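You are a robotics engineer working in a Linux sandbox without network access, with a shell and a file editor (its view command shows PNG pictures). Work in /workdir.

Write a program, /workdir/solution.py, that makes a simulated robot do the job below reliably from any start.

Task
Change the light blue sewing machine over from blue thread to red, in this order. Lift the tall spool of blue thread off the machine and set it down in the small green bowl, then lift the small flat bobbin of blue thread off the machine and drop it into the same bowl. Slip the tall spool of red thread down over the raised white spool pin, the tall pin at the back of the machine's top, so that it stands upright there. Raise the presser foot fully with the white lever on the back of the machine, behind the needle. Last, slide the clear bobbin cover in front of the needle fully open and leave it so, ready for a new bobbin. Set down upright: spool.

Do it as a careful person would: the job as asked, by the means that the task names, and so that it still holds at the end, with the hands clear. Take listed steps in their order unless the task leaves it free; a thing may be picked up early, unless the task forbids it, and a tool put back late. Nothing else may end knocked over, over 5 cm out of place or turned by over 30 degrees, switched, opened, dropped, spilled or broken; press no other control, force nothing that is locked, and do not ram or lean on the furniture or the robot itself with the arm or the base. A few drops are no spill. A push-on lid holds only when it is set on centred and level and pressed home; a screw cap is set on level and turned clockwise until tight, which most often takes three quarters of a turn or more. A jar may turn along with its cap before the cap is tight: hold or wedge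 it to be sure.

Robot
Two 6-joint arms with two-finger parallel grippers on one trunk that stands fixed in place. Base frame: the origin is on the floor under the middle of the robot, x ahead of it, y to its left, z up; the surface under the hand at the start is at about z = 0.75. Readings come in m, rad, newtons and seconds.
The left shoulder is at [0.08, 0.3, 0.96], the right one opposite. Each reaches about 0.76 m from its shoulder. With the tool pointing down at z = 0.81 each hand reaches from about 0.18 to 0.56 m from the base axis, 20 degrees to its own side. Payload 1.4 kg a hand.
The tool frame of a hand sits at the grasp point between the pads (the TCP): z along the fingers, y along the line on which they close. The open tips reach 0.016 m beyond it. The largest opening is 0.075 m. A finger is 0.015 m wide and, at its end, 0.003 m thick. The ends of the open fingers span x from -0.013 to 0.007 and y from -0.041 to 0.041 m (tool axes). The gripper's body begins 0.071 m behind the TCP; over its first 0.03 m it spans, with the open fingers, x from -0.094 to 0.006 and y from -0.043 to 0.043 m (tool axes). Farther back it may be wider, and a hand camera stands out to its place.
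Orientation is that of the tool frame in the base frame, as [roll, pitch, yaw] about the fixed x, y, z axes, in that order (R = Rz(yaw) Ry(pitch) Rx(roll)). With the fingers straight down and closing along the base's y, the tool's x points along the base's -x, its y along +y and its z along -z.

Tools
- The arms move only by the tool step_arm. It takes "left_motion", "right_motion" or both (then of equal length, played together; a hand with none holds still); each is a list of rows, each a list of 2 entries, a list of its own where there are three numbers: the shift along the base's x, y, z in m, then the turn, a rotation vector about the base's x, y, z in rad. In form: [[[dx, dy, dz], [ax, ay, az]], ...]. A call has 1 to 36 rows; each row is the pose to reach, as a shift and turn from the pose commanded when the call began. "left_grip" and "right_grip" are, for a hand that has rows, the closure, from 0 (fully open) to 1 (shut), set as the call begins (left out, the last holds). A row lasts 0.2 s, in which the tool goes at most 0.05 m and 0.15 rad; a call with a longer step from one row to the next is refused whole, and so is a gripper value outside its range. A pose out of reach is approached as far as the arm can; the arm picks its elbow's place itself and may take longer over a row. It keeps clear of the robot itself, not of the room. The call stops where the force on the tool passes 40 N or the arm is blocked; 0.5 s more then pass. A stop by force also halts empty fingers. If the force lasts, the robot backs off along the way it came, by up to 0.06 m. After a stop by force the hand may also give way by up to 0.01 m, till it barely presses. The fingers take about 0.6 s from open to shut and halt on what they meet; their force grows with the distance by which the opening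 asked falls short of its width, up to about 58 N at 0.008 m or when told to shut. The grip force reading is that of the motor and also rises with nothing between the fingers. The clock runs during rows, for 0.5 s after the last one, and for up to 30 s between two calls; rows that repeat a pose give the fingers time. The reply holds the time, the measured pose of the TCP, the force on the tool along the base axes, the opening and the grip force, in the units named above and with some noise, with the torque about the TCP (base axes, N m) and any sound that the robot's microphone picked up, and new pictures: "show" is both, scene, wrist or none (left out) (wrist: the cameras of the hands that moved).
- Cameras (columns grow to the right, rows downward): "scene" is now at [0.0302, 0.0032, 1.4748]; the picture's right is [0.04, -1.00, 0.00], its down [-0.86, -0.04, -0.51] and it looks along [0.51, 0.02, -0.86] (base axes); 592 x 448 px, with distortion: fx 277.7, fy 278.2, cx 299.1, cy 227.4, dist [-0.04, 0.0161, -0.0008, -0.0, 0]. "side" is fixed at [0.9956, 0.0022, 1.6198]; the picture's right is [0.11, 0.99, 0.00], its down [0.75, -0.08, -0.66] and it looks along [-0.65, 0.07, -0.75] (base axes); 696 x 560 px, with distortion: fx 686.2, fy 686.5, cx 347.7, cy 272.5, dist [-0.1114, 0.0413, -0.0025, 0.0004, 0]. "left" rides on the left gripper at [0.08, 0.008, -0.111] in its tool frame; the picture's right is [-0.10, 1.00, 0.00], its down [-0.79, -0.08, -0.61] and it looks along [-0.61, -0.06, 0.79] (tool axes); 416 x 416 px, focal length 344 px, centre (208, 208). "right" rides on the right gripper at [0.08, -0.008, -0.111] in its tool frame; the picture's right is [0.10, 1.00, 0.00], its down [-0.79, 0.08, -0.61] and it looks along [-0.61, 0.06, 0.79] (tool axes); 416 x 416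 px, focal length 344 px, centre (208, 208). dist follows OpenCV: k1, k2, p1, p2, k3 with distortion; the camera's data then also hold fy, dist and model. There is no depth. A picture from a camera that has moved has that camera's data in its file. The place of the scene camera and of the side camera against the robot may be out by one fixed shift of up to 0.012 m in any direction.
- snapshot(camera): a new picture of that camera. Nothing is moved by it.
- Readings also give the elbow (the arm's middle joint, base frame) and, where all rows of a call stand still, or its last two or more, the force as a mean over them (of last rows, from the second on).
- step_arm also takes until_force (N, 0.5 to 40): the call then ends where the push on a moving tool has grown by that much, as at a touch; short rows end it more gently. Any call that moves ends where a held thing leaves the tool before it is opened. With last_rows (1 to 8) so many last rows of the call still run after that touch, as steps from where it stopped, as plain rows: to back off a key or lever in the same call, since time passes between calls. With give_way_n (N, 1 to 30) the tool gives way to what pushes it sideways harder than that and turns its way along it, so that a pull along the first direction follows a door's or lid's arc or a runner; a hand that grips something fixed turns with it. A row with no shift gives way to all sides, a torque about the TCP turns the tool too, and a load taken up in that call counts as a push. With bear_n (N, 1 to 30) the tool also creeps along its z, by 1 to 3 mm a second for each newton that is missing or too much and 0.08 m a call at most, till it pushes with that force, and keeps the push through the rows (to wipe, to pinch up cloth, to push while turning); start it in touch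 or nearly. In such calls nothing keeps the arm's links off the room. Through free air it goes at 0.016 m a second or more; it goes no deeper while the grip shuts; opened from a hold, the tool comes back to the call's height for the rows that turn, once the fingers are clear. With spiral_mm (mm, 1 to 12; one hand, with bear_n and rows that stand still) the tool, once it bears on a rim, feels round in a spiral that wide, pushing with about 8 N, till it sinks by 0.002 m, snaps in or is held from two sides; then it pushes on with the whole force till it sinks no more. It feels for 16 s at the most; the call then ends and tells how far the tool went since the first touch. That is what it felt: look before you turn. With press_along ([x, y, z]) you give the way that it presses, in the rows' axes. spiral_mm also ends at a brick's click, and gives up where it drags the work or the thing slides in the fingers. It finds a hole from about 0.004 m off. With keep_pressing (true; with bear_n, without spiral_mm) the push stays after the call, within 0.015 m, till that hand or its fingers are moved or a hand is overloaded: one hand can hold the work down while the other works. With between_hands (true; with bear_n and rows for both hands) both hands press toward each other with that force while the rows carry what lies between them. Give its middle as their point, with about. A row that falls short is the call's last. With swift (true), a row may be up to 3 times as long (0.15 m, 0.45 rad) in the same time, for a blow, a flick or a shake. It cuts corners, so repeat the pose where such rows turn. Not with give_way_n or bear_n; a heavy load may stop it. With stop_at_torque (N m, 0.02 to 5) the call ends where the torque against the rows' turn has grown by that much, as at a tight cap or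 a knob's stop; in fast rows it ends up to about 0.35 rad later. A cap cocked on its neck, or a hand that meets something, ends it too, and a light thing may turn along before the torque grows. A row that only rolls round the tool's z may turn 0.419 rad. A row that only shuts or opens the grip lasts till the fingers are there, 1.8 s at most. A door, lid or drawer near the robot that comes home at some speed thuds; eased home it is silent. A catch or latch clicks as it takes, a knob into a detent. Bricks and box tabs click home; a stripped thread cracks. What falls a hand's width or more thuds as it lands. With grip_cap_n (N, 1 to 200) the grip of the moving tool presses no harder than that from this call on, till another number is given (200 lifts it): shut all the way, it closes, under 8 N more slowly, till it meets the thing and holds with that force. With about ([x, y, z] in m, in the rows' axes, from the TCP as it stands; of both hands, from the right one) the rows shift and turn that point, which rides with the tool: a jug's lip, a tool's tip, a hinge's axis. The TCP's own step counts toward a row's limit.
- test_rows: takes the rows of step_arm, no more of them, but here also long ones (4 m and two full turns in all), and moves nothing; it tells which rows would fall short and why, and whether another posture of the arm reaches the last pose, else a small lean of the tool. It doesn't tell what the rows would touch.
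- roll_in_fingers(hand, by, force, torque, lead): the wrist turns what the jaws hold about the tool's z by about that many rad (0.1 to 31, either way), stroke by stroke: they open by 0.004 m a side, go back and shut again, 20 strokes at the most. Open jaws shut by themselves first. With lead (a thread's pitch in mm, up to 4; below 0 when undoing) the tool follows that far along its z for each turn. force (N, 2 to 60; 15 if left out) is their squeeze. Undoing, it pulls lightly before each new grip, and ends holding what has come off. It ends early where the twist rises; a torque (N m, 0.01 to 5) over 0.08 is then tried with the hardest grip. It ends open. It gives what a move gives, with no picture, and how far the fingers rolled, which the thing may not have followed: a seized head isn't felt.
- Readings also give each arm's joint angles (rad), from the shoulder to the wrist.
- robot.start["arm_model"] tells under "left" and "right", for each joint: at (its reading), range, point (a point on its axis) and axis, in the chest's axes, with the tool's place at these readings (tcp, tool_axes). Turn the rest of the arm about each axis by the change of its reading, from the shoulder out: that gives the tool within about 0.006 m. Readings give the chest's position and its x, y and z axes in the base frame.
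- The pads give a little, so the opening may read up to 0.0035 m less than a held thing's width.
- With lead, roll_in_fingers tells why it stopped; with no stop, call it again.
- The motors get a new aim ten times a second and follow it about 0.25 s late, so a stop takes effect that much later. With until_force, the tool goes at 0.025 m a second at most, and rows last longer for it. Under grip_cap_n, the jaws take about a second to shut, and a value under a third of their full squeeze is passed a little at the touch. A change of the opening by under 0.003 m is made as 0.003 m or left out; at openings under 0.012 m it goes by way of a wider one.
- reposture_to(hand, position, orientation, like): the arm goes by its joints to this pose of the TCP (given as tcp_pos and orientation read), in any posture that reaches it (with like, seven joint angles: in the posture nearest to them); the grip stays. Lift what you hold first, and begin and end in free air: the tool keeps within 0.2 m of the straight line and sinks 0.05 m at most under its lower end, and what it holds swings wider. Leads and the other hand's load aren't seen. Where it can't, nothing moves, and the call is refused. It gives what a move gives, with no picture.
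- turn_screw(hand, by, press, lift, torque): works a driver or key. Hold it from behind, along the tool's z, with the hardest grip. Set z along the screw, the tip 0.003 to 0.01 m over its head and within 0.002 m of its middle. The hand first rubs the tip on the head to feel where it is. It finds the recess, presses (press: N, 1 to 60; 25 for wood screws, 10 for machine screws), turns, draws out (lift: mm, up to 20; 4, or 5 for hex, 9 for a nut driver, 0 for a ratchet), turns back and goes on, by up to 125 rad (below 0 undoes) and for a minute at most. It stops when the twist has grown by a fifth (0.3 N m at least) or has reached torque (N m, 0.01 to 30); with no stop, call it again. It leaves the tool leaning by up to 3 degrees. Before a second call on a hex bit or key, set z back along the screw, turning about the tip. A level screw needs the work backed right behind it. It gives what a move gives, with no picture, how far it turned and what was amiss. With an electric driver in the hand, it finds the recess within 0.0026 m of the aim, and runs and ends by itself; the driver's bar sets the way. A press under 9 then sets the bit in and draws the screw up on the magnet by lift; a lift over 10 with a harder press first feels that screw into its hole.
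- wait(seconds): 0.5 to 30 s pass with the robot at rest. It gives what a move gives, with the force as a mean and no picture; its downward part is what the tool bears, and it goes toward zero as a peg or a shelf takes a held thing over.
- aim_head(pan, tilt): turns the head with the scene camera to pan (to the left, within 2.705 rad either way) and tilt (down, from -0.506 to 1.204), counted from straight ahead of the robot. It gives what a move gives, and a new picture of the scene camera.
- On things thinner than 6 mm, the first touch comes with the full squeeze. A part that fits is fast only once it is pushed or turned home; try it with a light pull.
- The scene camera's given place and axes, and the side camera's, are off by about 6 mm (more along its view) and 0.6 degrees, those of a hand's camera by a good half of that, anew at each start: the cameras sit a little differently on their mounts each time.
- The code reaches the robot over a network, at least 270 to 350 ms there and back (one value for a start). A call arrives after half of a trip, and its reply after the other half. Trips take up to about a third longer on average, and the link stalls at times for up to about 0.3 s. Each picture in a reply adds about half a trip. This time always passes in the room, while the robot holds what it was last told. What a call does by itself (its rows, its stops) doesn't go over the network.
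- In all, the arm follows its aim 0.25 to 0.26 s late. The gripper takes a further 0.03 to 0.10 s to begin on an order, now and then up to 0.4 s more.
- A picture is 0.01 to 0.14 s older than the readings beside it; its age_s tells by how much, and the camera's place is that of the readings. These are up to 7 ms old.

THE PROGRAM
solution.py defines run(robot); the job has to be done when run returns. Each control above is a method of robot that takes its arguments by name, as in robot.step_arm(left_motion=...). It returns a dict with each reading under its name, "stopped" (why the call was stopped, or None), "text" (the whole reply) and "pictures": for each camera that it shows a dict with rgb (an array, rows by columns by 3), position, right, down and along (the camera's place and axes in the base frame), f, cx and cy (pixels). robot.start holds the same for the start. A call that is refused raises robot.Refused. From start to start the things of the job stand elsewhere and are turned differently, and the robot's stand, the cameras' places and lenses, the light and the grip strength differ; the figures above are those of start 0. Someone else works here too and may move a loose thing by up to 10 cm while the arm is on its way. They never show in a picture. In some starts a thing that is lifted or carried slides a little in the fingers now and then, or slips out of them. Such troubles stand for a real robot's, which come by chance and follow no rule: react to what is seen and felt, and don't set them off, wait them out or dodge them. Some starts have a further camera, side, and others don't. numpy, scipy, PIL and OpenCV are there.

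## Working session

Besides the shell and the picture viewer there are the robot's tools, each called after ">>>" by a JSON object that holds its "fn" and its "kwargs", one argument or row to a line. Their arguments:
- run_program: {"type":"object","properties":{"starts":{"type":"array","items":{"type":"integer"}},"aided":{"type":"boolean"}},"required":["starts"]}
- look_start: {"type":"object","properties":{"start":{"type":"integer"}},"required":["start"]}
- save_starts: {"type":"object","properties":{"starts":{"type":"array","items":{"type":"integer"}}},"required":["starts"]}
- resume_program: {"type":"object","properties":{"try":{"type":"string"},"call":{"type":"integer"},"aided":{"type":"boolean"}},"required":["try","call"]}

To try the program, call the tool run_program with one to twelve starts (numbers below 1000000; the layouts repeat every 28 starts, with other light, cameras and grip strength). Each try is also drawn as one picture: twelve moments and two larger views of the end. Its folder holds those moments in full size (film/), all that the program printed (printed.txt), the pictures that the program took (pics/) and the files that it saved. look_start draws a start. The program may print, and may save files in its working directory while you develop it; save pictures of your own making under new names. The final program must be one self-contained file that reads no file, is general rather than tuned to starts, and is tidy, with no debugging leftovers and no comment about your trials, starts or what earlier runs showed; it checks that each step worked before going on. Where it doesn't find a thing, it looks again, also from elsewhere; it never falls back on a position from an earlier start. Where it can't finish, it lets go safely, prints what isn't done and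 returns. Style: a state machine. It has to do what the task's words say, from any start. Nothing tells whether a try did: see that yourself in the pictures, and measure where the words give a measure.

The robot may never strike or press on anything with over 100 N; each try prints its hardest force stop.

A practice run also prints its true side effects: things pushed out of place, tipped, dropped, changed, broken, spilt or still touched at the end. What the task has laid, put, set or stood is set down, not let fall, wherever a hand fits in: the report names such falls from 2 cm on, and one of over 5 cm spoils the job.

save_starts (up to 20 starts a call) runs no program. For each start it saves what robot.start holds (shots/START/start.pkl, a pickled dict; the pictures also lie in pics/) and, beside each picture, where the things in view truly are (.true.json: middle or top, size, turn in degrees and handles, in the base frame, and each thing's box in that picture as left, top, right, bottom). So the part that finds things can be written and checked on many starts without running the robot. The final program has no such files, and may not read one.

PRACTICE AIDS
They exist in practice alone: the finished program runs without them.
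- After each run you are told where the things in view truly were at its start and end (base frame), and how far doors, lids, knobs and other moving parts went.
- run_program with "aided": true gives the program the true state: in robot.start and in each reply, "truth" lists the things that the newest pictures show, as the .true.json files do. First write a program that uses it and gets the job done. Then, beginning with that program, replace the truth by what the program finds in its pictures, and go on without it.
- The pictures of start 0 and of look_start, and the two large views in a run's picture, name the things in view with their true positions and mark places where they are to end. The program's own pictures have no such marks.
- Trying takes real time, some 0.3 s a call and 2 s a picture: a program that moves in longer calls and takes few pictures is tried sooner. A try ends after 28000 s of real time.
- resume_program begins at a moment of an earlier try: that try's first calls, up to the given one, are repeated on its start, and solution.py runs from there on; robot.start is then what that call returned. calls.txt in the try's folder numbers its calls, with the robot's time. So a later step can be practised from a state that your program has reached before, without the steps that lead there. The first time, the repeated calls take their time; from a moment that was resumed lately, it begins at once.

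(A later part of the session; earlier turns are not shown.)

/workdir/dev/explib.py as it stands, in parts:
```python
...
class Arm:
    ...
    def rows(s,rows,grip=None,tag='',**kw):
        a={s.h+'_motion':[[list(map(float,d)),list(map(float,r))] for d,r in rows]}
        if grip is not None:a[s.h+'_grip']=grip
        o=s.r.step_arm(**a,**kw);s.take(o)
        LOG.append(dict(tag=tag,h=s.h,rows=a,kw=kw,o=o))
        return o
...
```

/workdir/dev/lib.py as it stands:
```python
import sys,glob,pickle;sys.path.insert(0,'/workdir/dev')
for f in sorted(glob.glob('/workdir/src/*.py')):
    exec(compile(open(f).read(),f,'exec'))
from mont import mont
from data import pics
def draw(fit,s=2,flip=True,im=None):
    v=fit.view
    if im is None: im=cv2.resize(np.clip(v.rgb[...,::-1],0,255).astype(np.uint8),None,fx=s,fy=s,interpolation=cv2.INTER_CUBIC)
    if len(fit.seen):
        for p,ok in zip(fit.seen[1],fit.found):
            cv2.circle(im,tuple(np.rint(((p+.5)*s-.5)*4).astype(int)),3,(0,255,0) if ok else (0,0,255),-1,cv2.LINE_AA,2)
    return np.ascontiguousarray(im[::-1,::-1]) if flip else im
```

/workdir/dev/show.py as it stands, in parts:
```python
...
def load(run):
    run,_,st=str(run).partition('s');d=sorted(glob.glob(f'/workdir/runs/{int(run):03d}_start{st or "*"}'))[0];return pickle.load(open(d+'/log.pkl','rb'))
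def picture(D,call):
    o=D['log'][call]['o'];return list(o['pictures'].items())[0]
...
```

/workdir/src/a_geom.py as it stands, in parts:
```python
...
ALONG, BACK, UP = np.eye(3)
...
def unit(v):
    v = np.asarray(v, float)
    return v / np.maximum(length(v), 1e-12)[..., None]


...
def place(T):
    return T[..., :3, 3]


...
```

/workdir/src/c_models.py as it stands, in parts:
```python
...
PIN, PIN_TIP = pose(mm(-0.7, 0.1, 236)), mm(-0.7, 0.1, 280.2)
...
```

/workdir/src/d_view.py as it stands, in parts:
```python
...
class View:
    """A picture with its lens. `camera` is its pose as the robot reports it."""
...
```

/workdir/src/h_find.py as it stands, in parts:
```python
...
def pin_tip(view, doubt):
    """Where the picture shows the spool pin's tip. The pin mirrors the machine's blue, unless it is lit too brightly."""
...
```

View /tmp/m.png

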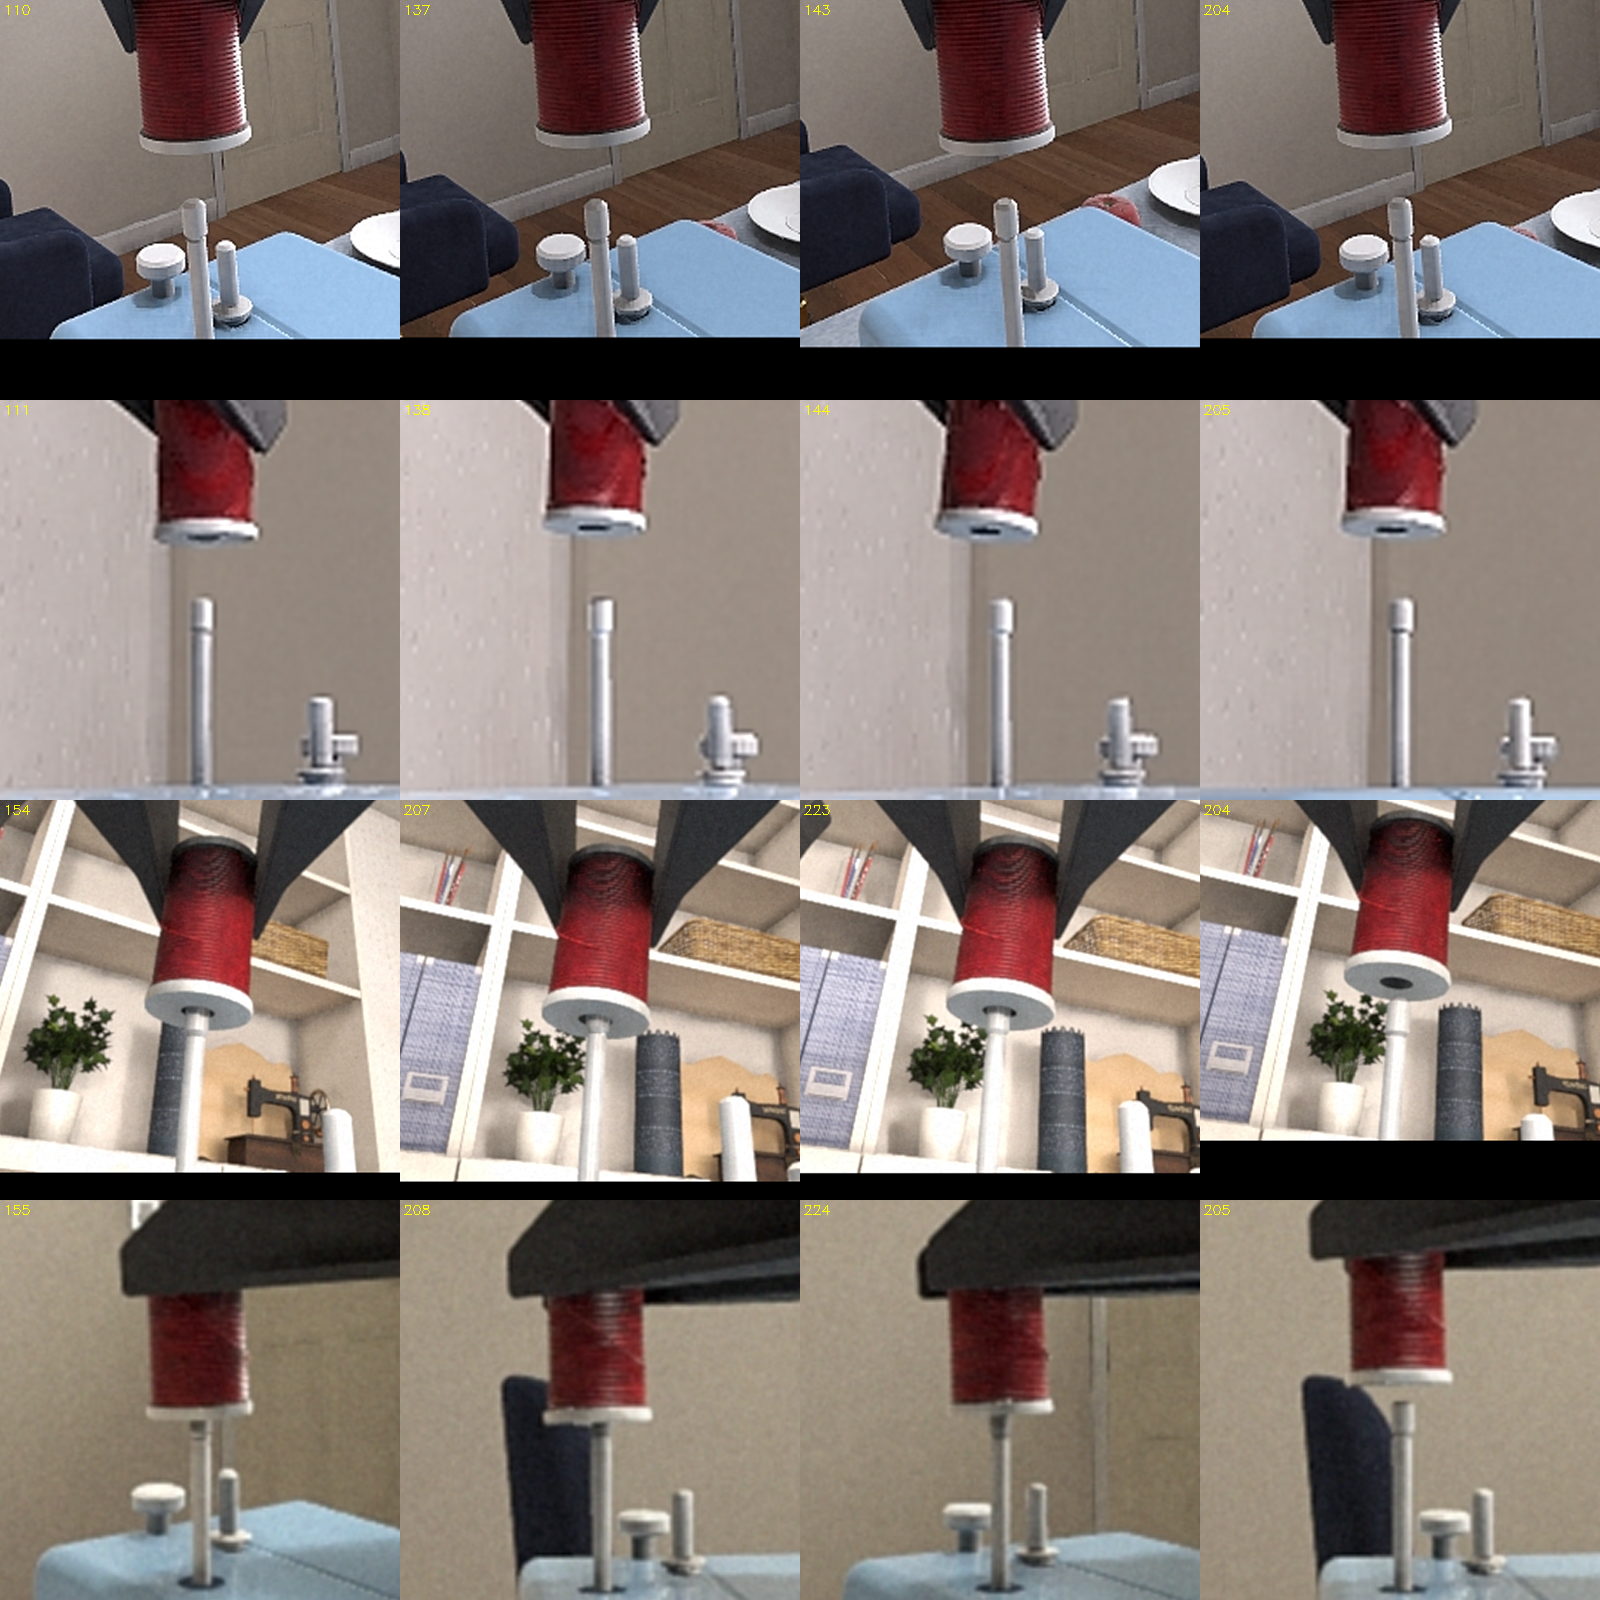

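```bash
cd /workdir/dev && cat > /tmp/t.py <<'EOF'
from show import *
import re
np.set_printoptions(linewidth=220, suppress=True, precision=1)
# collect own views at the pin for offline work
S=[]
for d in sorted(glob.glob('/workdir/runs/028_start*')+glob.glob('/workdir/runs/03[23]_start*')):
    D=pickle.load(open(d+'/log.pkl','rb'));Vs=D['views'];rows=[]
    for i,V in enumerate(Vs):
        if V.get('held') is None or not .022<V['gap']<.028: continue
        if not(i+1<len(Vs) and Vs[i+1]['side']!=V['side'] and Vs[i+1]['call']==V['call']+1): continue
        key=V['side']+'_motion';prev=D['log'][V['call']-1]['kw']
        settled=len(prev.get(key,[]))==8 and np.abs(np.diff(np.array(prev[key])[:,0,2])).max()>.004
        rows.append(dict(run=d[14:],call=V['call'],settled=settled,own=dict(pic=picture(D,V['call'])[1],clear=V['clear'],camera=V['camera'],tool=V['tool'],held=V['held'],good=V['good']),
          other=dict(pic=picture(D,V['call']+1)[1],clear=Vs[i+1]['clear'],camera=Vs[i+1]['camera'],good=Vs[i+1]['good'])))
    S+=rows
pickle.dump(S,open('/tmp/pin.pkl','wb'));print(len(S))
EOF
python < /tmp/t.py; cat > pinev.py <<'EOF'
from show import *
np.set_printoptions(linewidth=220, suppress=True, precision=1)
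S=pickle.load(open('/tmp/pin.pkl','rb'))
def mk(o): v=View(o['pic']);v.clear=o['clear'].copy();v.camera=o['camera'];return v
def across(v): return unit(np.cross(UP,PIN_TIP-place(v.camera)))
def report(fn,show=True):
    import itertools;diffs=[]
    for run,g in itertools.groupby(S,lambda s:s['run']):
        txt='';last=None
        for s in g:
            v=mk(s['own']);t=fn(v,s)
            x=(t-PIN_TIP)@across(v)*1e3;s['x']=x
            txt+=('| ' if s['settled'] else '')+'%.1f '%x
            if not s['settled'] and last is not None: diffs.append(x-last)
            last=x
        if show: print(run,txt[:150],flush=True)
    d=np.abs(diffs);print(len(d),'median %.2f'%np.median(d),'>0.7',(d>.7).sum(),'>1.2',(d>1.2).sum(),'>2',(d>2).sum())
EOF
cat > /tmp/t.py <<'EOF'
from pinev import *
report(lambda v,s:pin_tip(v,2.0))
EOF
timeout 560 python < /tmp/t.py
```

```text
349
028_start28 | 0.3 | 0.2 | 1.0 | -0.9 | 0.1 | -0.3 | 0.1 | 0.7 0.0 0.1 
028_start48 | -0.3 | 1.3 | -0.4 | 1.2 | 0.6 | -0.2 | 0.2 0.3 0.2 
028_start58 | -0.6 | -0.4 -0.4 | -0.3 | -0.4 | -0.8 -0.7 -0.8 
028_start62 | 1.1 | 1.3 | 0.9 0.8 0.6 
028_start67 | 0.5 | 0.7 | -0.0 | 0.3 | 0.0 | 0.1 | -0.1 0.0 | 0.0 | 0.1 | 0.2 0.4 0.2 
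028_start73 | 2.4 | 1.7 | 1.6 | 1.4 | 1.8 | 2.2 | 1.5 1.0 | 0.7 | 1.0 | 1.2 | 1.6 1.6 0.7 
028_start75 | -1.3 | -0.4 -0.7 | -0.2 | -1.1 | -0.5 | -0.8 | -0.9 | -0.6 | 0.6 | 0.0 | -0.5 | -1.0 -1.0 -0.7 
028_start79 | 0.5 | 0.4 | 0.1 | 1.1 | 1.6 | -0.7 -0.8 -0.7 
032_start55 | -0.4 | -0.4 | 0.4 | 1.3 | 0.3 | 0.4 0.3 0.3 
032_start69 | -0.7 | 1.5 | 0.1 | -0.4 | -1.5 | -0.6 | -0.9 | 1.8 | -0.3 | -0.1 -0.2 | -0.4 | 0.2 | -0.6 | 0.8 | -1.0 | 0.5 | 0.7 0.7 0.3 
032_start70 | -1.3 | -0.7 | -1.8 | -0.8 | -1.2 | -0.3 | 0.6 0.3 0.3 
032_start80 | 1.1 | 1.4 1.5 1.0 
032_start81 | 1.7 | 1.2 1.3 1.1 
032_start82 | 0.5 | 0.4 0.5 0.5 
032_start83 | 2.1 | 1.6 | 0.4 | -0.1 | 1.0 1.0 1.0 
032_start84 | 1.6 | 0.9 | -0.6 | 1.0 | -0.1 | -0.4 | 0.1 0.2 | 0.3 | 1.2 | 0.9 | 0.7 0.6 | 2.0 | 0.7 | 1.7 1.7 1.5 | 0.0 | 0.0 | 0.0 0.0 0.0 
032_start85 | -0.1 | 0.4 0.4 | -1.0 | -0.2 -0.5 -0.0 
032_start86 | -0.1 -0.1 | -0.6 -0.7 | -0.8 | -1.0 -1.1 -0.7 
032_start87 | -0.3 | 0.6 | -0.7 | 0.7 | 0.7 | 0.4 0.4 0.6 
033_start116 | 0.5 0.2 -0.2 
033_start60 | 1.6 | 1.8 | 1.0 | 0.2 | 0.5 | 0.6 | -0.1 | -0.4 | 0.3 | 1.0 | 0.2 | 3.3 | 4.5 | 0.7 | 4.5 | -0.4 | -0.3 | 3.7 | -0.0 | -0.1 | -0.0 | 0.1 4.5 | 0.8 0
033_start84 | 0.9 | 0.3 | -0.1 | 0.0 0.5 | -0.2 | 1.0 0.8 0.5 
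033_start89 | 2.4 | 1.5 | 2.5 | 2.2 | 2.9 3.0 | 2.0 2.2 2.1 
033_start90 | 0.3 0.6 0.6 
033_start91 | 2.6 | 2.9 | 2.2 | 2.0 1.7 | 2.3 | 2.5 | 1.7 | 2.4 | 2.6 | 2.0 | 2.1 2.1 2.0 
033_start92 | 0.2 | 0.6 | -0.5 | 0.4 | -0.0 | 0.5 | 0.2 | 0.5 0.2 | 0.1 | -0.1 -0.4 | -0.9 -0.8 -0.7 
033_start93 | 1.5 | 1.3 | 1.8 | 0.7 | 0.3 | 0.5 | 1.8 | 0.3 | 1.1 1.3 1.3 
033_start94 | -0.1 | 0.1 | -0.7 | 0.1 | -0.1 | 0.8 | 0.1 | 1.1 | -0.2 | 0.2 | 1.1 | -0.1 0.0 0.1 
033_start95 | 0.1 | -0.9 | -0.6 | 0.4 | -0.0 | 0.1 0.3 0.4 | 0.2 | 0.1 | 0.4 | -0.7 | -0.1 | 0.1 0.0 | -0.3 -0.6 | 0.2 0.2 | 0.5 0.2 3.1 | 0.4 0.6 3.7 | 0.0 0.1 |
033_start96 | -0.4 | -0.1 | -0.0 | -0.2 | 0.6 0.3 0.2 
033_start98 | 0.3 | 1.2 | 1.2 | 1.7 1.5 | -0.1 | 2.4 2.3 2.3 
93 median 0.13 >0.7 4 >1.2 3 >2 3
```

```bash
cd /workdir && ls && wc -l src/*.py dev/*.py && cat build.sh && cat src/j_job.py
```

```text
build.sh
dev
pics
runs
shots
solution.py
src
start0
   139 src/a_geom.py
   149 src/b_shapes.py
   208 src/c_models.py
   188 src/d_view.py
   155 src/e_chain.py
   111 src/f_room.py
   341 src/g_arm.py
   136 src/h_find.py
    47 src/i_plan.py
   472 src/j_job.py
    81 dev/ba.py
    19 dev/bl.py
     7 dev/data.py
    26 dev/e1.py
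    15 dev/e2.py
    30 dev/e3.py
     6 dev/ed.py
    22 dev/em.py
    33 dev/errfit.py
    38 dev/errfit2.py
    28 dev/explib.py
    32 dev/fake.py
    28 dev/fitfinger.py
    17 dev/fitfinger2.py
    24 dev/fitmach.py
    22 dev/fr.py
    14 dev/fr2.py
    27 dev/gauge.py
    79 dev/hook.py
    16 dev/joint.py
    41 dev/kin.py
    25 dev/lagdata.py
    18 dev/lay.py
    12 dev/lib.py
    16 dev/ls.py
    47 dev/machine_param.py
    18 dev/mont.py
    17 dev/pinev.py
    29 dev/rect.py
    43 dev/show.py
    37 dev/x0.py
    12 dev/x1.py
    22 dev/x2.py
    52 dev/x3.py
    52 dev/x4.py
    18 dev/x5.py
    23 dev/x6.py
    21 dev/x7.py
    20 dev/x8.py
  3033 total
#!/bin/bash
# build.sh [dev files...] : solution.py from src/ plus the given development files
cd /workdir; cat src/*.py "$@" > solution.py; python -c "import ast;ast.parse(open('solution.py').read())"; wc -l solution.py
# ---------------------------------------------------------------- the job

class State(Enum):
    """Each state is carried out by the Job's method of the same name, which returns the next one."""
    (SURVEY, NEXT_STEP, FIND, GRASP, CARRY, STAND_ON_TOP, STAND_IN_BOWL, DROP_IN_BOWL, CHECK_BOWL, AIM_AT_PIN,
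     SLIP_ON_PIN, RAISE_FOOT, OPEN_COVER, RECOVER, GIVE_UP, CLEAR_HANDS, END) = range(17)


Step = namedtuple('Step', 'words start reel delivery')
STEPS = (Step('find the sewing machine', State.SURVEY, None, None),
         Step('stand the blue spool in the bowl', State.FIND, BLUE_SPOOL, State.STAND_IN_BOWL),
         Step('drop the blue bobbin into the bowl', State.FIND, BOBBIN, State.DROP_IN_BOWL),
         Step('slip the red spool over the spool pin', State.FIND, RED_SPOOL, State.AIM_AT_PIN),
         Step('raise the presser foot', State.RAISE_FOOT, None, None),
         Step('slide the bobbin cover open', State.OPEN_COVER, None, None))


class Job:
    PATIENCE = 12                                    # so often a state may be entered for one step
    HOVER = 16 * MM                                  # the spool's height over the pin while it is being aimed

    def __init__(self, robot):
        self.robot = robot
        self.arms = [Arm(robot, side) for side in ('left', 'right')]
        self.arm = self.arms[0]                      # the one at work
        self.room = self.base = None
        self.places = {}
        self.clearance = self.HOVER                  # the spool's height over the pin, as last seen
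        self.cover = 0.0                             # how far it is open
        self.to_do = list(STEPS)
        self.cameras = [camera for camera in ('scene', 'side') if camera in robot.start['pictures']]
        self.outlooks = itertools.cycle([(camera, None) for camera in self.cameras] + [('scene', 0.35), ('scene', -0.35)])
        self.side_views = itertools.cycle([(85, 8), (65, 14), (100, 2)])

    def run(self):
        state, visits = State.NEXT_STEP, Counter()
        while state is not State.END:
            visits[state, len(self.to_do)] += 1
            if visits[state, len(self.to_do)] > self.PATIENCE:
                state = State.GIVE_UP
            try:
                state = getattr(self, state.name.lower())()
            except (Trouble, self.robot.Refused) as trouble:
                print(f'{state.name}: {trouble}')
                state = {State.GIVE_UP: State.CLEAR_HANDS, State.CLEAR_HANDS: State.END}.get(state, State.RECOVER)
        for step in self.to_do:
            print(f'Not done: {step.words}.')

    @property
    def reel(self):
        return self.to_do[0].reel

    def step_done(self):
        print(f'Done: {self.to_do.pop(0).words}.')
        return State.NEXT_STEP

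    def use(self, arm):
        arm.other.park()
        self.arm = arm

    def note(self, thing, foot):
        self.places[thing], self.room.solids[thing.name] = foot, thing.solid(foot)

    # ------------------------------------------------------------ searching

    def look(self):
        view = self.arm.look()
        view.hide(grid(*THREAD_GUIDE).T * MM, 0)
        if self.reel is BOBBIN:
            view.hide(apply(PIN, grid((-2.4, 2.4), (-2.4, 2.4), (0, 44)).T * MM), 1)
        return view

    def overview(self, camera):
        """A picture from a camera that does not ride on a hand, with the arms out of its way."""
        for arm in self.arms:
            arm.park()
        return View(self.robot.snapshot(camera=camera)['pictures'][camera])

    def look_at(self, point, swing=0, elevation=40, distance=230 * MM):
        """A picture of a point by the arm at work or, if the other one is much nearer to it, by that one."""
        for arm in sorted(self.arms, key=lambda arm: length(point - arm.shoulder) - 0.15 * (arm is self.arm) - bool(arm.load)):
            try:
                self.use(arm)
                arm.face(point, arm.bearing(point) + swing, elevation, distance, below=20 if arm.load else 10)
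                if not arm.load and arm.gap < 0.9 * arm.OPEN:
                    arm.set_gap(arm.OPEN)
                return self.look()
            except Trouble as trouble:
                print(trouble)

    def wide_views(self):
        for camera in self.cameras:
            view = self.overview(camera)
            view.camera = self.base @ view.camera
            yield view
        for point in ((30, 110, 0), (-180, 110, 0), (-80, -30, 236), (-320, -40, 0), (-150, -190, 0), (50, -200, 0)):
            view = self.look_at(mm(*point), elevation=45, distance=0.36)
            if view:
                yield view

    def guesses(self, thing):
        """Places near the machine where the thing may be."""
        if thing in self.places:
            yield self.places[thing]
        for view in self.wide_views():
            yield from [foot for score, foot in spot(view, thing) if score > 0.25 and length(place(foot) - MIDDLE) < 0.5][:2]

    def sight(self, view, thing, guess, doubt):
        """The pose of the thing as the picture shows it at or near the guess, or None."""
        foot = recognise(view, thing, guess, doubt)
        floor = BOWL_FLOOR if thing is not BOWL and self.in_bowl(guess) else 0.0
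        for score, other in spot(view, thing, floor) if foot is None else ():
            if foot is None and score > 0.5 and length(place(other) - place(guess)) < 0.15:
                foot = recognise(view, thing, other, 5)
        return foot

    def locate(self, thing):
        for guess in self.guesses(thing):
            view = self.look_at(apply(guess, thing.middle), distance=(280 if thing is BOWL else 220) * MM)
            foot = self.sight(view, thing, guess, 7) if view else None
            if foot is not None:
                seats = [seat for seat in (PIN, WINDER) if length(place(seat) - place(foot)) < 5 * MM and not is_lying(foot)]
                return self.note(thing, seats[0] if seats else foot)
        raise Trouble(f'the {thing.name} is nowhere to be seen')

    def confirm(self, view, thing, doubt, must_show=True):
        """The thing's pose from a closer picture; it has to be still about where it was."""
        last = self.places[thing]
        foot = self.sight(view, thing, last, doubt)
        if foot is not None:
            self.note(thing, foot)
        elif not must_show or not view.shows(apply(last, 2 * thing.middle)):
            return last
        if foot is None or length(place(foot) - place(last)) > 4 * doubt * MM or foot[:3, 2] @ last[:3, 2] < 0.9:
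            raise Trouble(f'the {thing.name} is not where it was')
        return foot

    def opening_of(self, part, point, angles):
        """How far a moving part is open, by the first picture that shows it; `point` is given in the part's frame."""
        for swing, elevation in angles:
            view = self.look_at(apply(part.shut, point), swing, elevation, 200 * MM)
            share = opening(view, part) if view else None
            if share is not None:
                return share
        return 0.0

    def in_bowl(self, foot):
        return BOWL in self.places and length(place(foot) - place(self.places[BOWL])) < 50 * MM

    # ------------------------------------------------------------ planning

    @property
    def destination(self):
        return PIN if self.reel is RED_SPOOL else shifted(self.places[BOWL], BOWL_FLOOR * UP)

    def ways_to(self, spot, arm, grips):
        if self.reel is BOBBIN and self.in_bowl(spot):
            return drop_ways(arm, spot, grips)
        return ways(arm, self.reel, spot @ self.reel.spins, grips)

    def way_to(self, spot):
        """The best way to bring the load, as it is held, to a spot."""
        cost, tool = self.ways_to(spot, self.arm, inv(self.arm.held)[None])
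        return Way(cost[0], tool[0])

    def costs(self, spot, so_far):
        """Adds to a table of costs, by arm and grip, what it takes to leave the reel on a spot."""
        total = so_far.copy()
        for arm, cost in zip(self.arms, total):
            cost[np.isfinite(cost)] += self.ways_to(spot, arm, self.reel.grips[np.isfinite(cost)]).cost
        return total

    def detours(self):
        """For each rest spot, each arm and each grip: the cost of standing the reel there and delivering it afresh."""
        stand = np.array([self.costs(spot, np.zeros((2, len(self.reel.grips)))) for spot in REST_SPOTS])
        deliver = self.costs(self.destination, np.where(np.isfinite(stand).any(0), self.reel.insecurity, np.inf))
        return stand, (stand + deliver).min((1, 2))

    # ------------------------------------------------------------ handling

    def feel_hold(self, view):
        """Measure how the load sits in the fingers: it lies midway between the pads, but may have slid down there."""
        arm = self.arm
        axis = arm.taken[:3, 2]
        guess = pose(place(arm.taken) * [1, 0, 1]) @ turned(np.degrees(np.arctan2(axis[0], axis[2])), BACK)
        fit = Fit(view, self.reel.shape, inv(arm.camera) @ guess, spread([1, 0.25, 5], [0.35, 0.4, 0.1]))
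        if fit.count >= 10 and fit.share > 0.5:
            arm.held = arm.camera @ fit.pose

    def upright(self, spot, tool):
        """The tool pose nearest to `tool` at which the load stands upright on the spot."""
        return pose(place(spot)) @ turned(heading_of((tool @ self.arm.held)[:3, 0])) @ inv(self.arm.held)

    def release(self, foot):
        arm = self.arm
        arm.let_go(self.reel.opening)
        self.note(self.reel, foot)
        arm.glide(before(arm.tool), 6 * MM, afresh=True)

    def set_down(self, spot, tool):
        tool = self.upright(spot, tool)
        self.arm.glide(shifted(tool, 8 * MM * UP))
        if self.arm.lower(shifted(tool, -1.5 * MM * UP), 2.5 * MM) > 12 * MM:
            raise Trouble(f'the {self.reel.name} does not get down')
        self.release(pose(np.r_[place(self.arm.tool @ self.arm.held)[:2], place(spot)[2]]))

    def put_on(self, spots, onward):
        """Stand the load on the spot that costs least, together with what follows from there."""
        options = [self.way_to(spot) for spot in spots]
        cost = np.array([way.cost for way in options]) + onward
        if np.isinf(cost.min()):
            raise Trouble(f'there is no place to stand the {self.reel.name}')
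        spot, tool = spots[cost.argmin()], options[cost.argmin()].tool
        self.arm.go(shifted(tool, lift_at(spot)), 12 * MM)
        self.feel_hold(self.look())
        self.set_down(spot, tool)

    def way_into_bowl(self):
        cost, tool = self.way_to(self.destination)
        if np.isinf(cost):
            raise Trouble('the hand does not fit into the bowl')
        return tool

    def hover_over_bowl(self):
        """Bring the load over the bowl and look at both once more; returns the tool pose for letting go."""
        self.arm.go(shifted(self.way_into_bowl(), 60 * MM * UP))
        view = self.look()
        self.feel_hold(view)
        if view.shows(apply(self.places[BOWL], BOWL.height * UP)):
            self.confirm(view, BOWL, 2.5)
        else:
            self.locate(BOWL)
            self.arm.go(shifted(self.way_into_bowl(), 60 * MM * UP))
        return self.way_into_bowl()

    def lean(self):
        return np.degrees(np.arccos(min((self.arm.tool @ self.arm.held)[2, 2], 1)))

    def watch_hold(self, view):
        """The load's pose as the other hand's camera shows it. Only from there does a swing in the fingers show well."""
        arm = self.arm
        foot = arm.tool @ arm.held
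        fit = Fit(view, self.reel.shape, inv(view.camera) @ foot, carried(spread(3, [0.5, 5, 0.1]), pose(self.reel.middle)))
        if fit.share < 0.5:
            raise Trouble("the other hand's camera does not make out the spool")
        swing = np.degrees(difference(view.camera @ fit.pose, foot)[3:] @ arm.tool[:3, 1])
        if abs(swing) > 2:
            arm.taken, arm.held = turned(swing, BACK) @ [arm.taken, arm.held]
        return view.camera @ fit.pose

    def offset_from_pin(self):
        """Where the load's foot is from the pin's tip. Each hand camera tells it well across its line of sight."""
        arm = self.arm
        own, other = arm.look(), arm.other.look(beside_other=True)
        self.feel_hold(own)
        watched = self.watch_hold(other)
        weights, total = np.zeros((3, 3)), np.zeros(3)
        for view, foot, doubt in ((own, arm.tool @ arm.held, 2.0), (other, watched, 0.3 if other.anchored else 2.0)):
            tip = pin_tip(view, doubt)
            sight = unit(tip - place(view.camera))
            weight = np.eye(3) - 0.98 * np.outer(sight, sight)
            weights, total = weights + weight, total + weight @ (place(foot) - tip)
        return np.linalg.solve(weights, total)

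    def miss_of_pin(self):
        """The load's height over the pin's tip, and by how much it would miss the tip if the shoulder lowered it."""
        offset = self.offset_from_pin()
        return offset[2], offset + offset[2] * self.arm.dip_way(place(self.arm.held))[0]

    def bring_fingertips(self, stations, awkward, touched):
        """Shut the hand that best works through one row of the stations, take it to the first, and return the row."""
        cost = np.array([arm.rate(stations, [0], [touched], 6 * MM) for arm in self.arms]) + awkward
        if np.isinf(cost.min()):
            raise Trouble('no hand gets there')
        side, row = np.unravel_index(cost.argmin(), cost.shape)
        self.use(self.arms[side])
        self.arm.set_gap(0)
        self.arm.go(stations[row, 0], 15 * MM)
        self.arm.look()
        return stations[row]

    # ------------------------------------------------------------ states

    def next_step(self):
        return self.to_do[0].start if self.to_do else State.CLEAR_HANDS

    def survey(self):
        camera, pan = next(self.outlooks)
        if pan:
            self.robot.aim_head(pan=pan, tilt=0.9)
        machine = find_machine(self.overview(camera))
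        if machine is None:
            raise Trouble('the machine is not in the picture')
        self.base = inv(machine)
        self.room = Room(self.base)
        self.note(BLUE_SPOOL, PIN)
        self.note(BOBBIN, WINDER)
        for arm, other in (self.arms, self.arms[::-1]):
            arm.move_in(self.room, self.base, other)
        for arm in self.arms[::-1]:
            self.use(arm)
            if not arm.calibrate():
                raise Trouble(f'the {arm.side} camera does not make out the machine')
        return self.step_done()

    def find(self):
        reel = self.reel
        if reel is not RED_SPOOL and BOWL not in self.places:
            self.locate(BOWL)
        self.locate(reel)
        foot = self.places[reel]
        there = foot is PIN if reel is RED_SPOOL else self.in_bowl(foot)
        return self.step_done() if there and (reel is BOBBIN or not is_lying(foot)) else State.GRASP

    def grasp(self):
        reel, foot = self.reel, self.places[self.reel]
        takes = [ways(arm, reel, alike(reel, foot), reel.grips) for arm in self.arms]
        take = np.array([way.cost for way in takes]) + reel.insecurity
        cost = self.costs(self.destination, take)
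        if cost.min() > 7:
            stand, onward = self.detours()
            cost = np.minimum(cost, take + (stand + onward[:, None, None]).min(0))
        if np.isinf(cost.min()):
            raise Trouble(f'no hand can take the {reel.name} where it is')
        side, grip = np.unravel_index(cost.argmin(), cost.shape)
        arm, hold = self.arms[side], inv(foot) @ takes[side].tool[grip]
        self.use(arm)
        arm.go(before(foot @ hold), 15 * MM)
        arm.set_gap(reel.opening)
        foot = self.confirm(self.look(), reel, 4)
        for _ in range(3):
            arm.glide(foot @ hold, 6 * MM)
            foot = self.confirm(self.look(), reel, 2.5, must_show=False)
            if length(place(inv(foot) @ arm.tool) - place(hold)) < 2 * MM:
                break
        arm.set_gap(0, grip_cap_n=25)
        if not arm.spans(reel):
            arm.set_gap(reel.opening)
            raise Trouble(f'the fingers missed the {reel.name}')
        arm.load = reel
        arm.held = arm.taken = inv(arm.tool) @ foot @ hold @ inv(reel.grips[grip])
        del self.room.solids[reel.name]
        arm.glide(shifted(arm.tool, lift_at(foot)), 4 * MM)
        return State.CARRY

    def carry(self):
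        self.feel_hold(self.look())
        return self.to_do[0].delivery if np.isfinite(self.way_to(self.destination).cost) else State.STAND_ON_TOP

    def stand_on_top(self):
        self.put_on(REST_SPOTS, self.detours()[1])
        return State.FIND

    def stand_in_bowl(self):
        tool = self.hover_over_bowl()
        self.set_down(shifted(self.places[BOWL], BOWL_FLOOR * UP), tool)
        return State.FIND

    def drop_in_bowl(self):
        self.arm.glide(self.hover_over_bowl())
        self.release(self.places[BOWL])
        return State.CHECK_BOWL

    def check_bowl(self):
        for swing, elevation in ((0, 58), (45, 45), (-45, 45), (0, 35)):
            view = self.look_at(apply(self.places[BOWL], BOWL.middle), swing, elevation)
            spool = self.sight(view, BLUE_SPOOL, self.places[BLUE_SPOOL], 5) if view else None
            if spool is not None and area_beside(view, self.places[BOWL], spool) > 100 * MM ** 2:
                self.note(BLUE_SPOOL, spool)
                self.step_done()
                self.to_do[:0] = [step for step in STEPS if step.reel is BLUE_SPOOL and is_lying(spool)]
                return State.NEXT_STEP
        return State.FIND

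    def aim_at_pin(self):
        arm, helper = self.arm, self.arm.other
        seated = self.way_to(PIN).tool
        arm.go(self.upright(pose(PIN_TIP + self.HOVER * UP), seated), 15 * MM)
        swing, elevation = next(self.side_views)
        helper.face(PIN_TIP, heading_of(seated[:3, 2]) + (swing if helper.side == 'right' else -swing), elevation, 210 * MM, 20 * MM)
        way = arm.dip_way(place(arm.held))[0]
        aim = self.upright(pose(PIN_TIP - self.HOVER * way), seated)
        for attempt in range(18):
            arm.settle(arm.posture_for(aim))
            height, miss = self.miss_of_pin()
            allowed = (0.7 + 0.025 * attempt) * MM
            if length(miss) < allowed and self.lean() < 2.5:
                arm.dip(place(arm.held), height - 6 * MM)
                self.clearance, miss = self.miss_of_pin()
                if length(miss) < allowed:
                    return State.SLIP_ON_PIN
            better = -max(0.9 / (attempt + 1), 0.35) * miss + 0.3 * (height - self.HOVER) * way
            aim = self.upright(shifted(aim @ arm.held, better), aim)
        raise Trouble('the spool does not come to rest over the pin')

    def slip_on_pin(self):
        arm = self.arm
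        arm.dip(place(arm.held), self.clearance + 3 * MM)
        offset = self.offset_from_pin()
        if length(offset[:2]) > 2 * MM:
            raise Trouble('the spool missed the pin')
        seat = place(arm.tool @ arm.held) - offset + place(PIN) - PIN_TIP
        for _ in range(10):
            foot = arm.tool @ arm.held
            height = (place(foot) - seat)[2]
            if height < 11 * MM:
                break
            arm.sink(pose(seat + max(height - 8 * MM, 8 * MM) * UP) @ turned(heading_of(foot[:3, 0])))
        else:
            raise Trouble('the spool does not get down on the pin')
        self.release(PIN)
        return State.FIND

    def raise_foot(self):
        heading, pitch, roll = grid(range(-140, -39, 10), range(-12, 25, 6), (-90, 90))
        under = hand_pose(apply(LEVER.shut, mm(0, 32, -41)), heading, pitch, roll) @ pose(mm(0, 0, -5))
        stations = np.stack([under @ pose(mm(0, 0, -35)), under, shifted(under, 50 * MM * UP)], 1)
        outside, under, raised = self.bring_fingertips(stations, (pitch / 15) ** 2 + ((heading + 90) / 40) ** 2, 'lever')
        self.arm.glide(under)
        self.look()
        self.arm.glide(raised, 4 * MM)
        self.arm.shove(8 * MM * UP)
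        self.arm.glide(shifted(under, 25 * MM * UP), afresh=True)
        self.arm.glide(shifted(outside, 25 * MM * UP))
        if self.opening_of(LEVER, mm(0, 30, 5), ((0, 0), (-25, 10), (20, 20))) < 0.94:
            raise Trouble('the presser foot is not fully up')
        return self.step_done()

    def open_cover(self):
        lip = place(COVER.shut)
        heading, pitch, roll = grid(range(-20, 131, 10), range(16, 50, 4), (-40, -20, 0, 20, 40))
        touch = hand_pose(lip + 10 * MM * BACK + self.cover * COVER.travel[:3], heading, pitch, roll) @ pose(-FINGERTIP)
        end = hand_pose(lip + COVER.travel[:3] - mm(0, 6, 12), heading, pitch, roll) @ pose(-FINGERTIP)
        stations = np.stack([shifted(touch, mm(0, -25, 20)), shifted(touch, 6 * MM * BACK), shifted(touch, 8 * MM * UP), end], 1)
        awkward = ((pitch - 26) / 20) ** 2 + ((heading - 80) / 60) ** 2 + (roll / 25) ** 2
        over = self.bring_fingertips(stations, awkward, 'bed')[2]
        arm = self.arm
        arm.glide(over)
        arm.glide(shifted(over, -12 * MM * UP), 3 * MM)
        arm.shove(-12 * MM * UP)
        arm.push((lip + COVER.travel[:3] - 3.5 * MM * BACK - apply(arm.tool, FINGERTIP)) * BACK, 28 * MM)
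        arm.shove(mm(0, -10, 20))
        arm.glide(shifted(arm.tool, mm(0, -15, 20)), afresh=True)
        self.cover = self.opening_of(COVER, COVER.travel[:3], ((30, 30), (0, 25), (50, 40)))
        if self.cover < 0.96:
            raise Trouble('the cover is not fully open')
        return self.step_done()

    def recover(self):
        arm = self.arm
        if self.room and arm.calibration and arm.is_cramped():
            arm.glide(shifted(arm.tool, 45 * MM * UP) if arm.load else before(arm.tool), 5 * MM, afresh=True)
        if not arm.load:
            return State.NEXT_STEP
        if self.reel is not RED_SPOOL:
            self.locate(BOWL)
        return State.CARRY

    def give_up(self):
        if self.arm.load:
            spots = np.r_[REST_SPOTS, TABLE_SPOTS]
            self.put_on(spots, np.zeros(len(spots)))
        return State.CLEAR_HANDS

    def clear_hands(self):
        for arm in (self.arm, self.arm.other):
            arm.park()
        return State.END


def run(robot):
    Job(robot).run()
```

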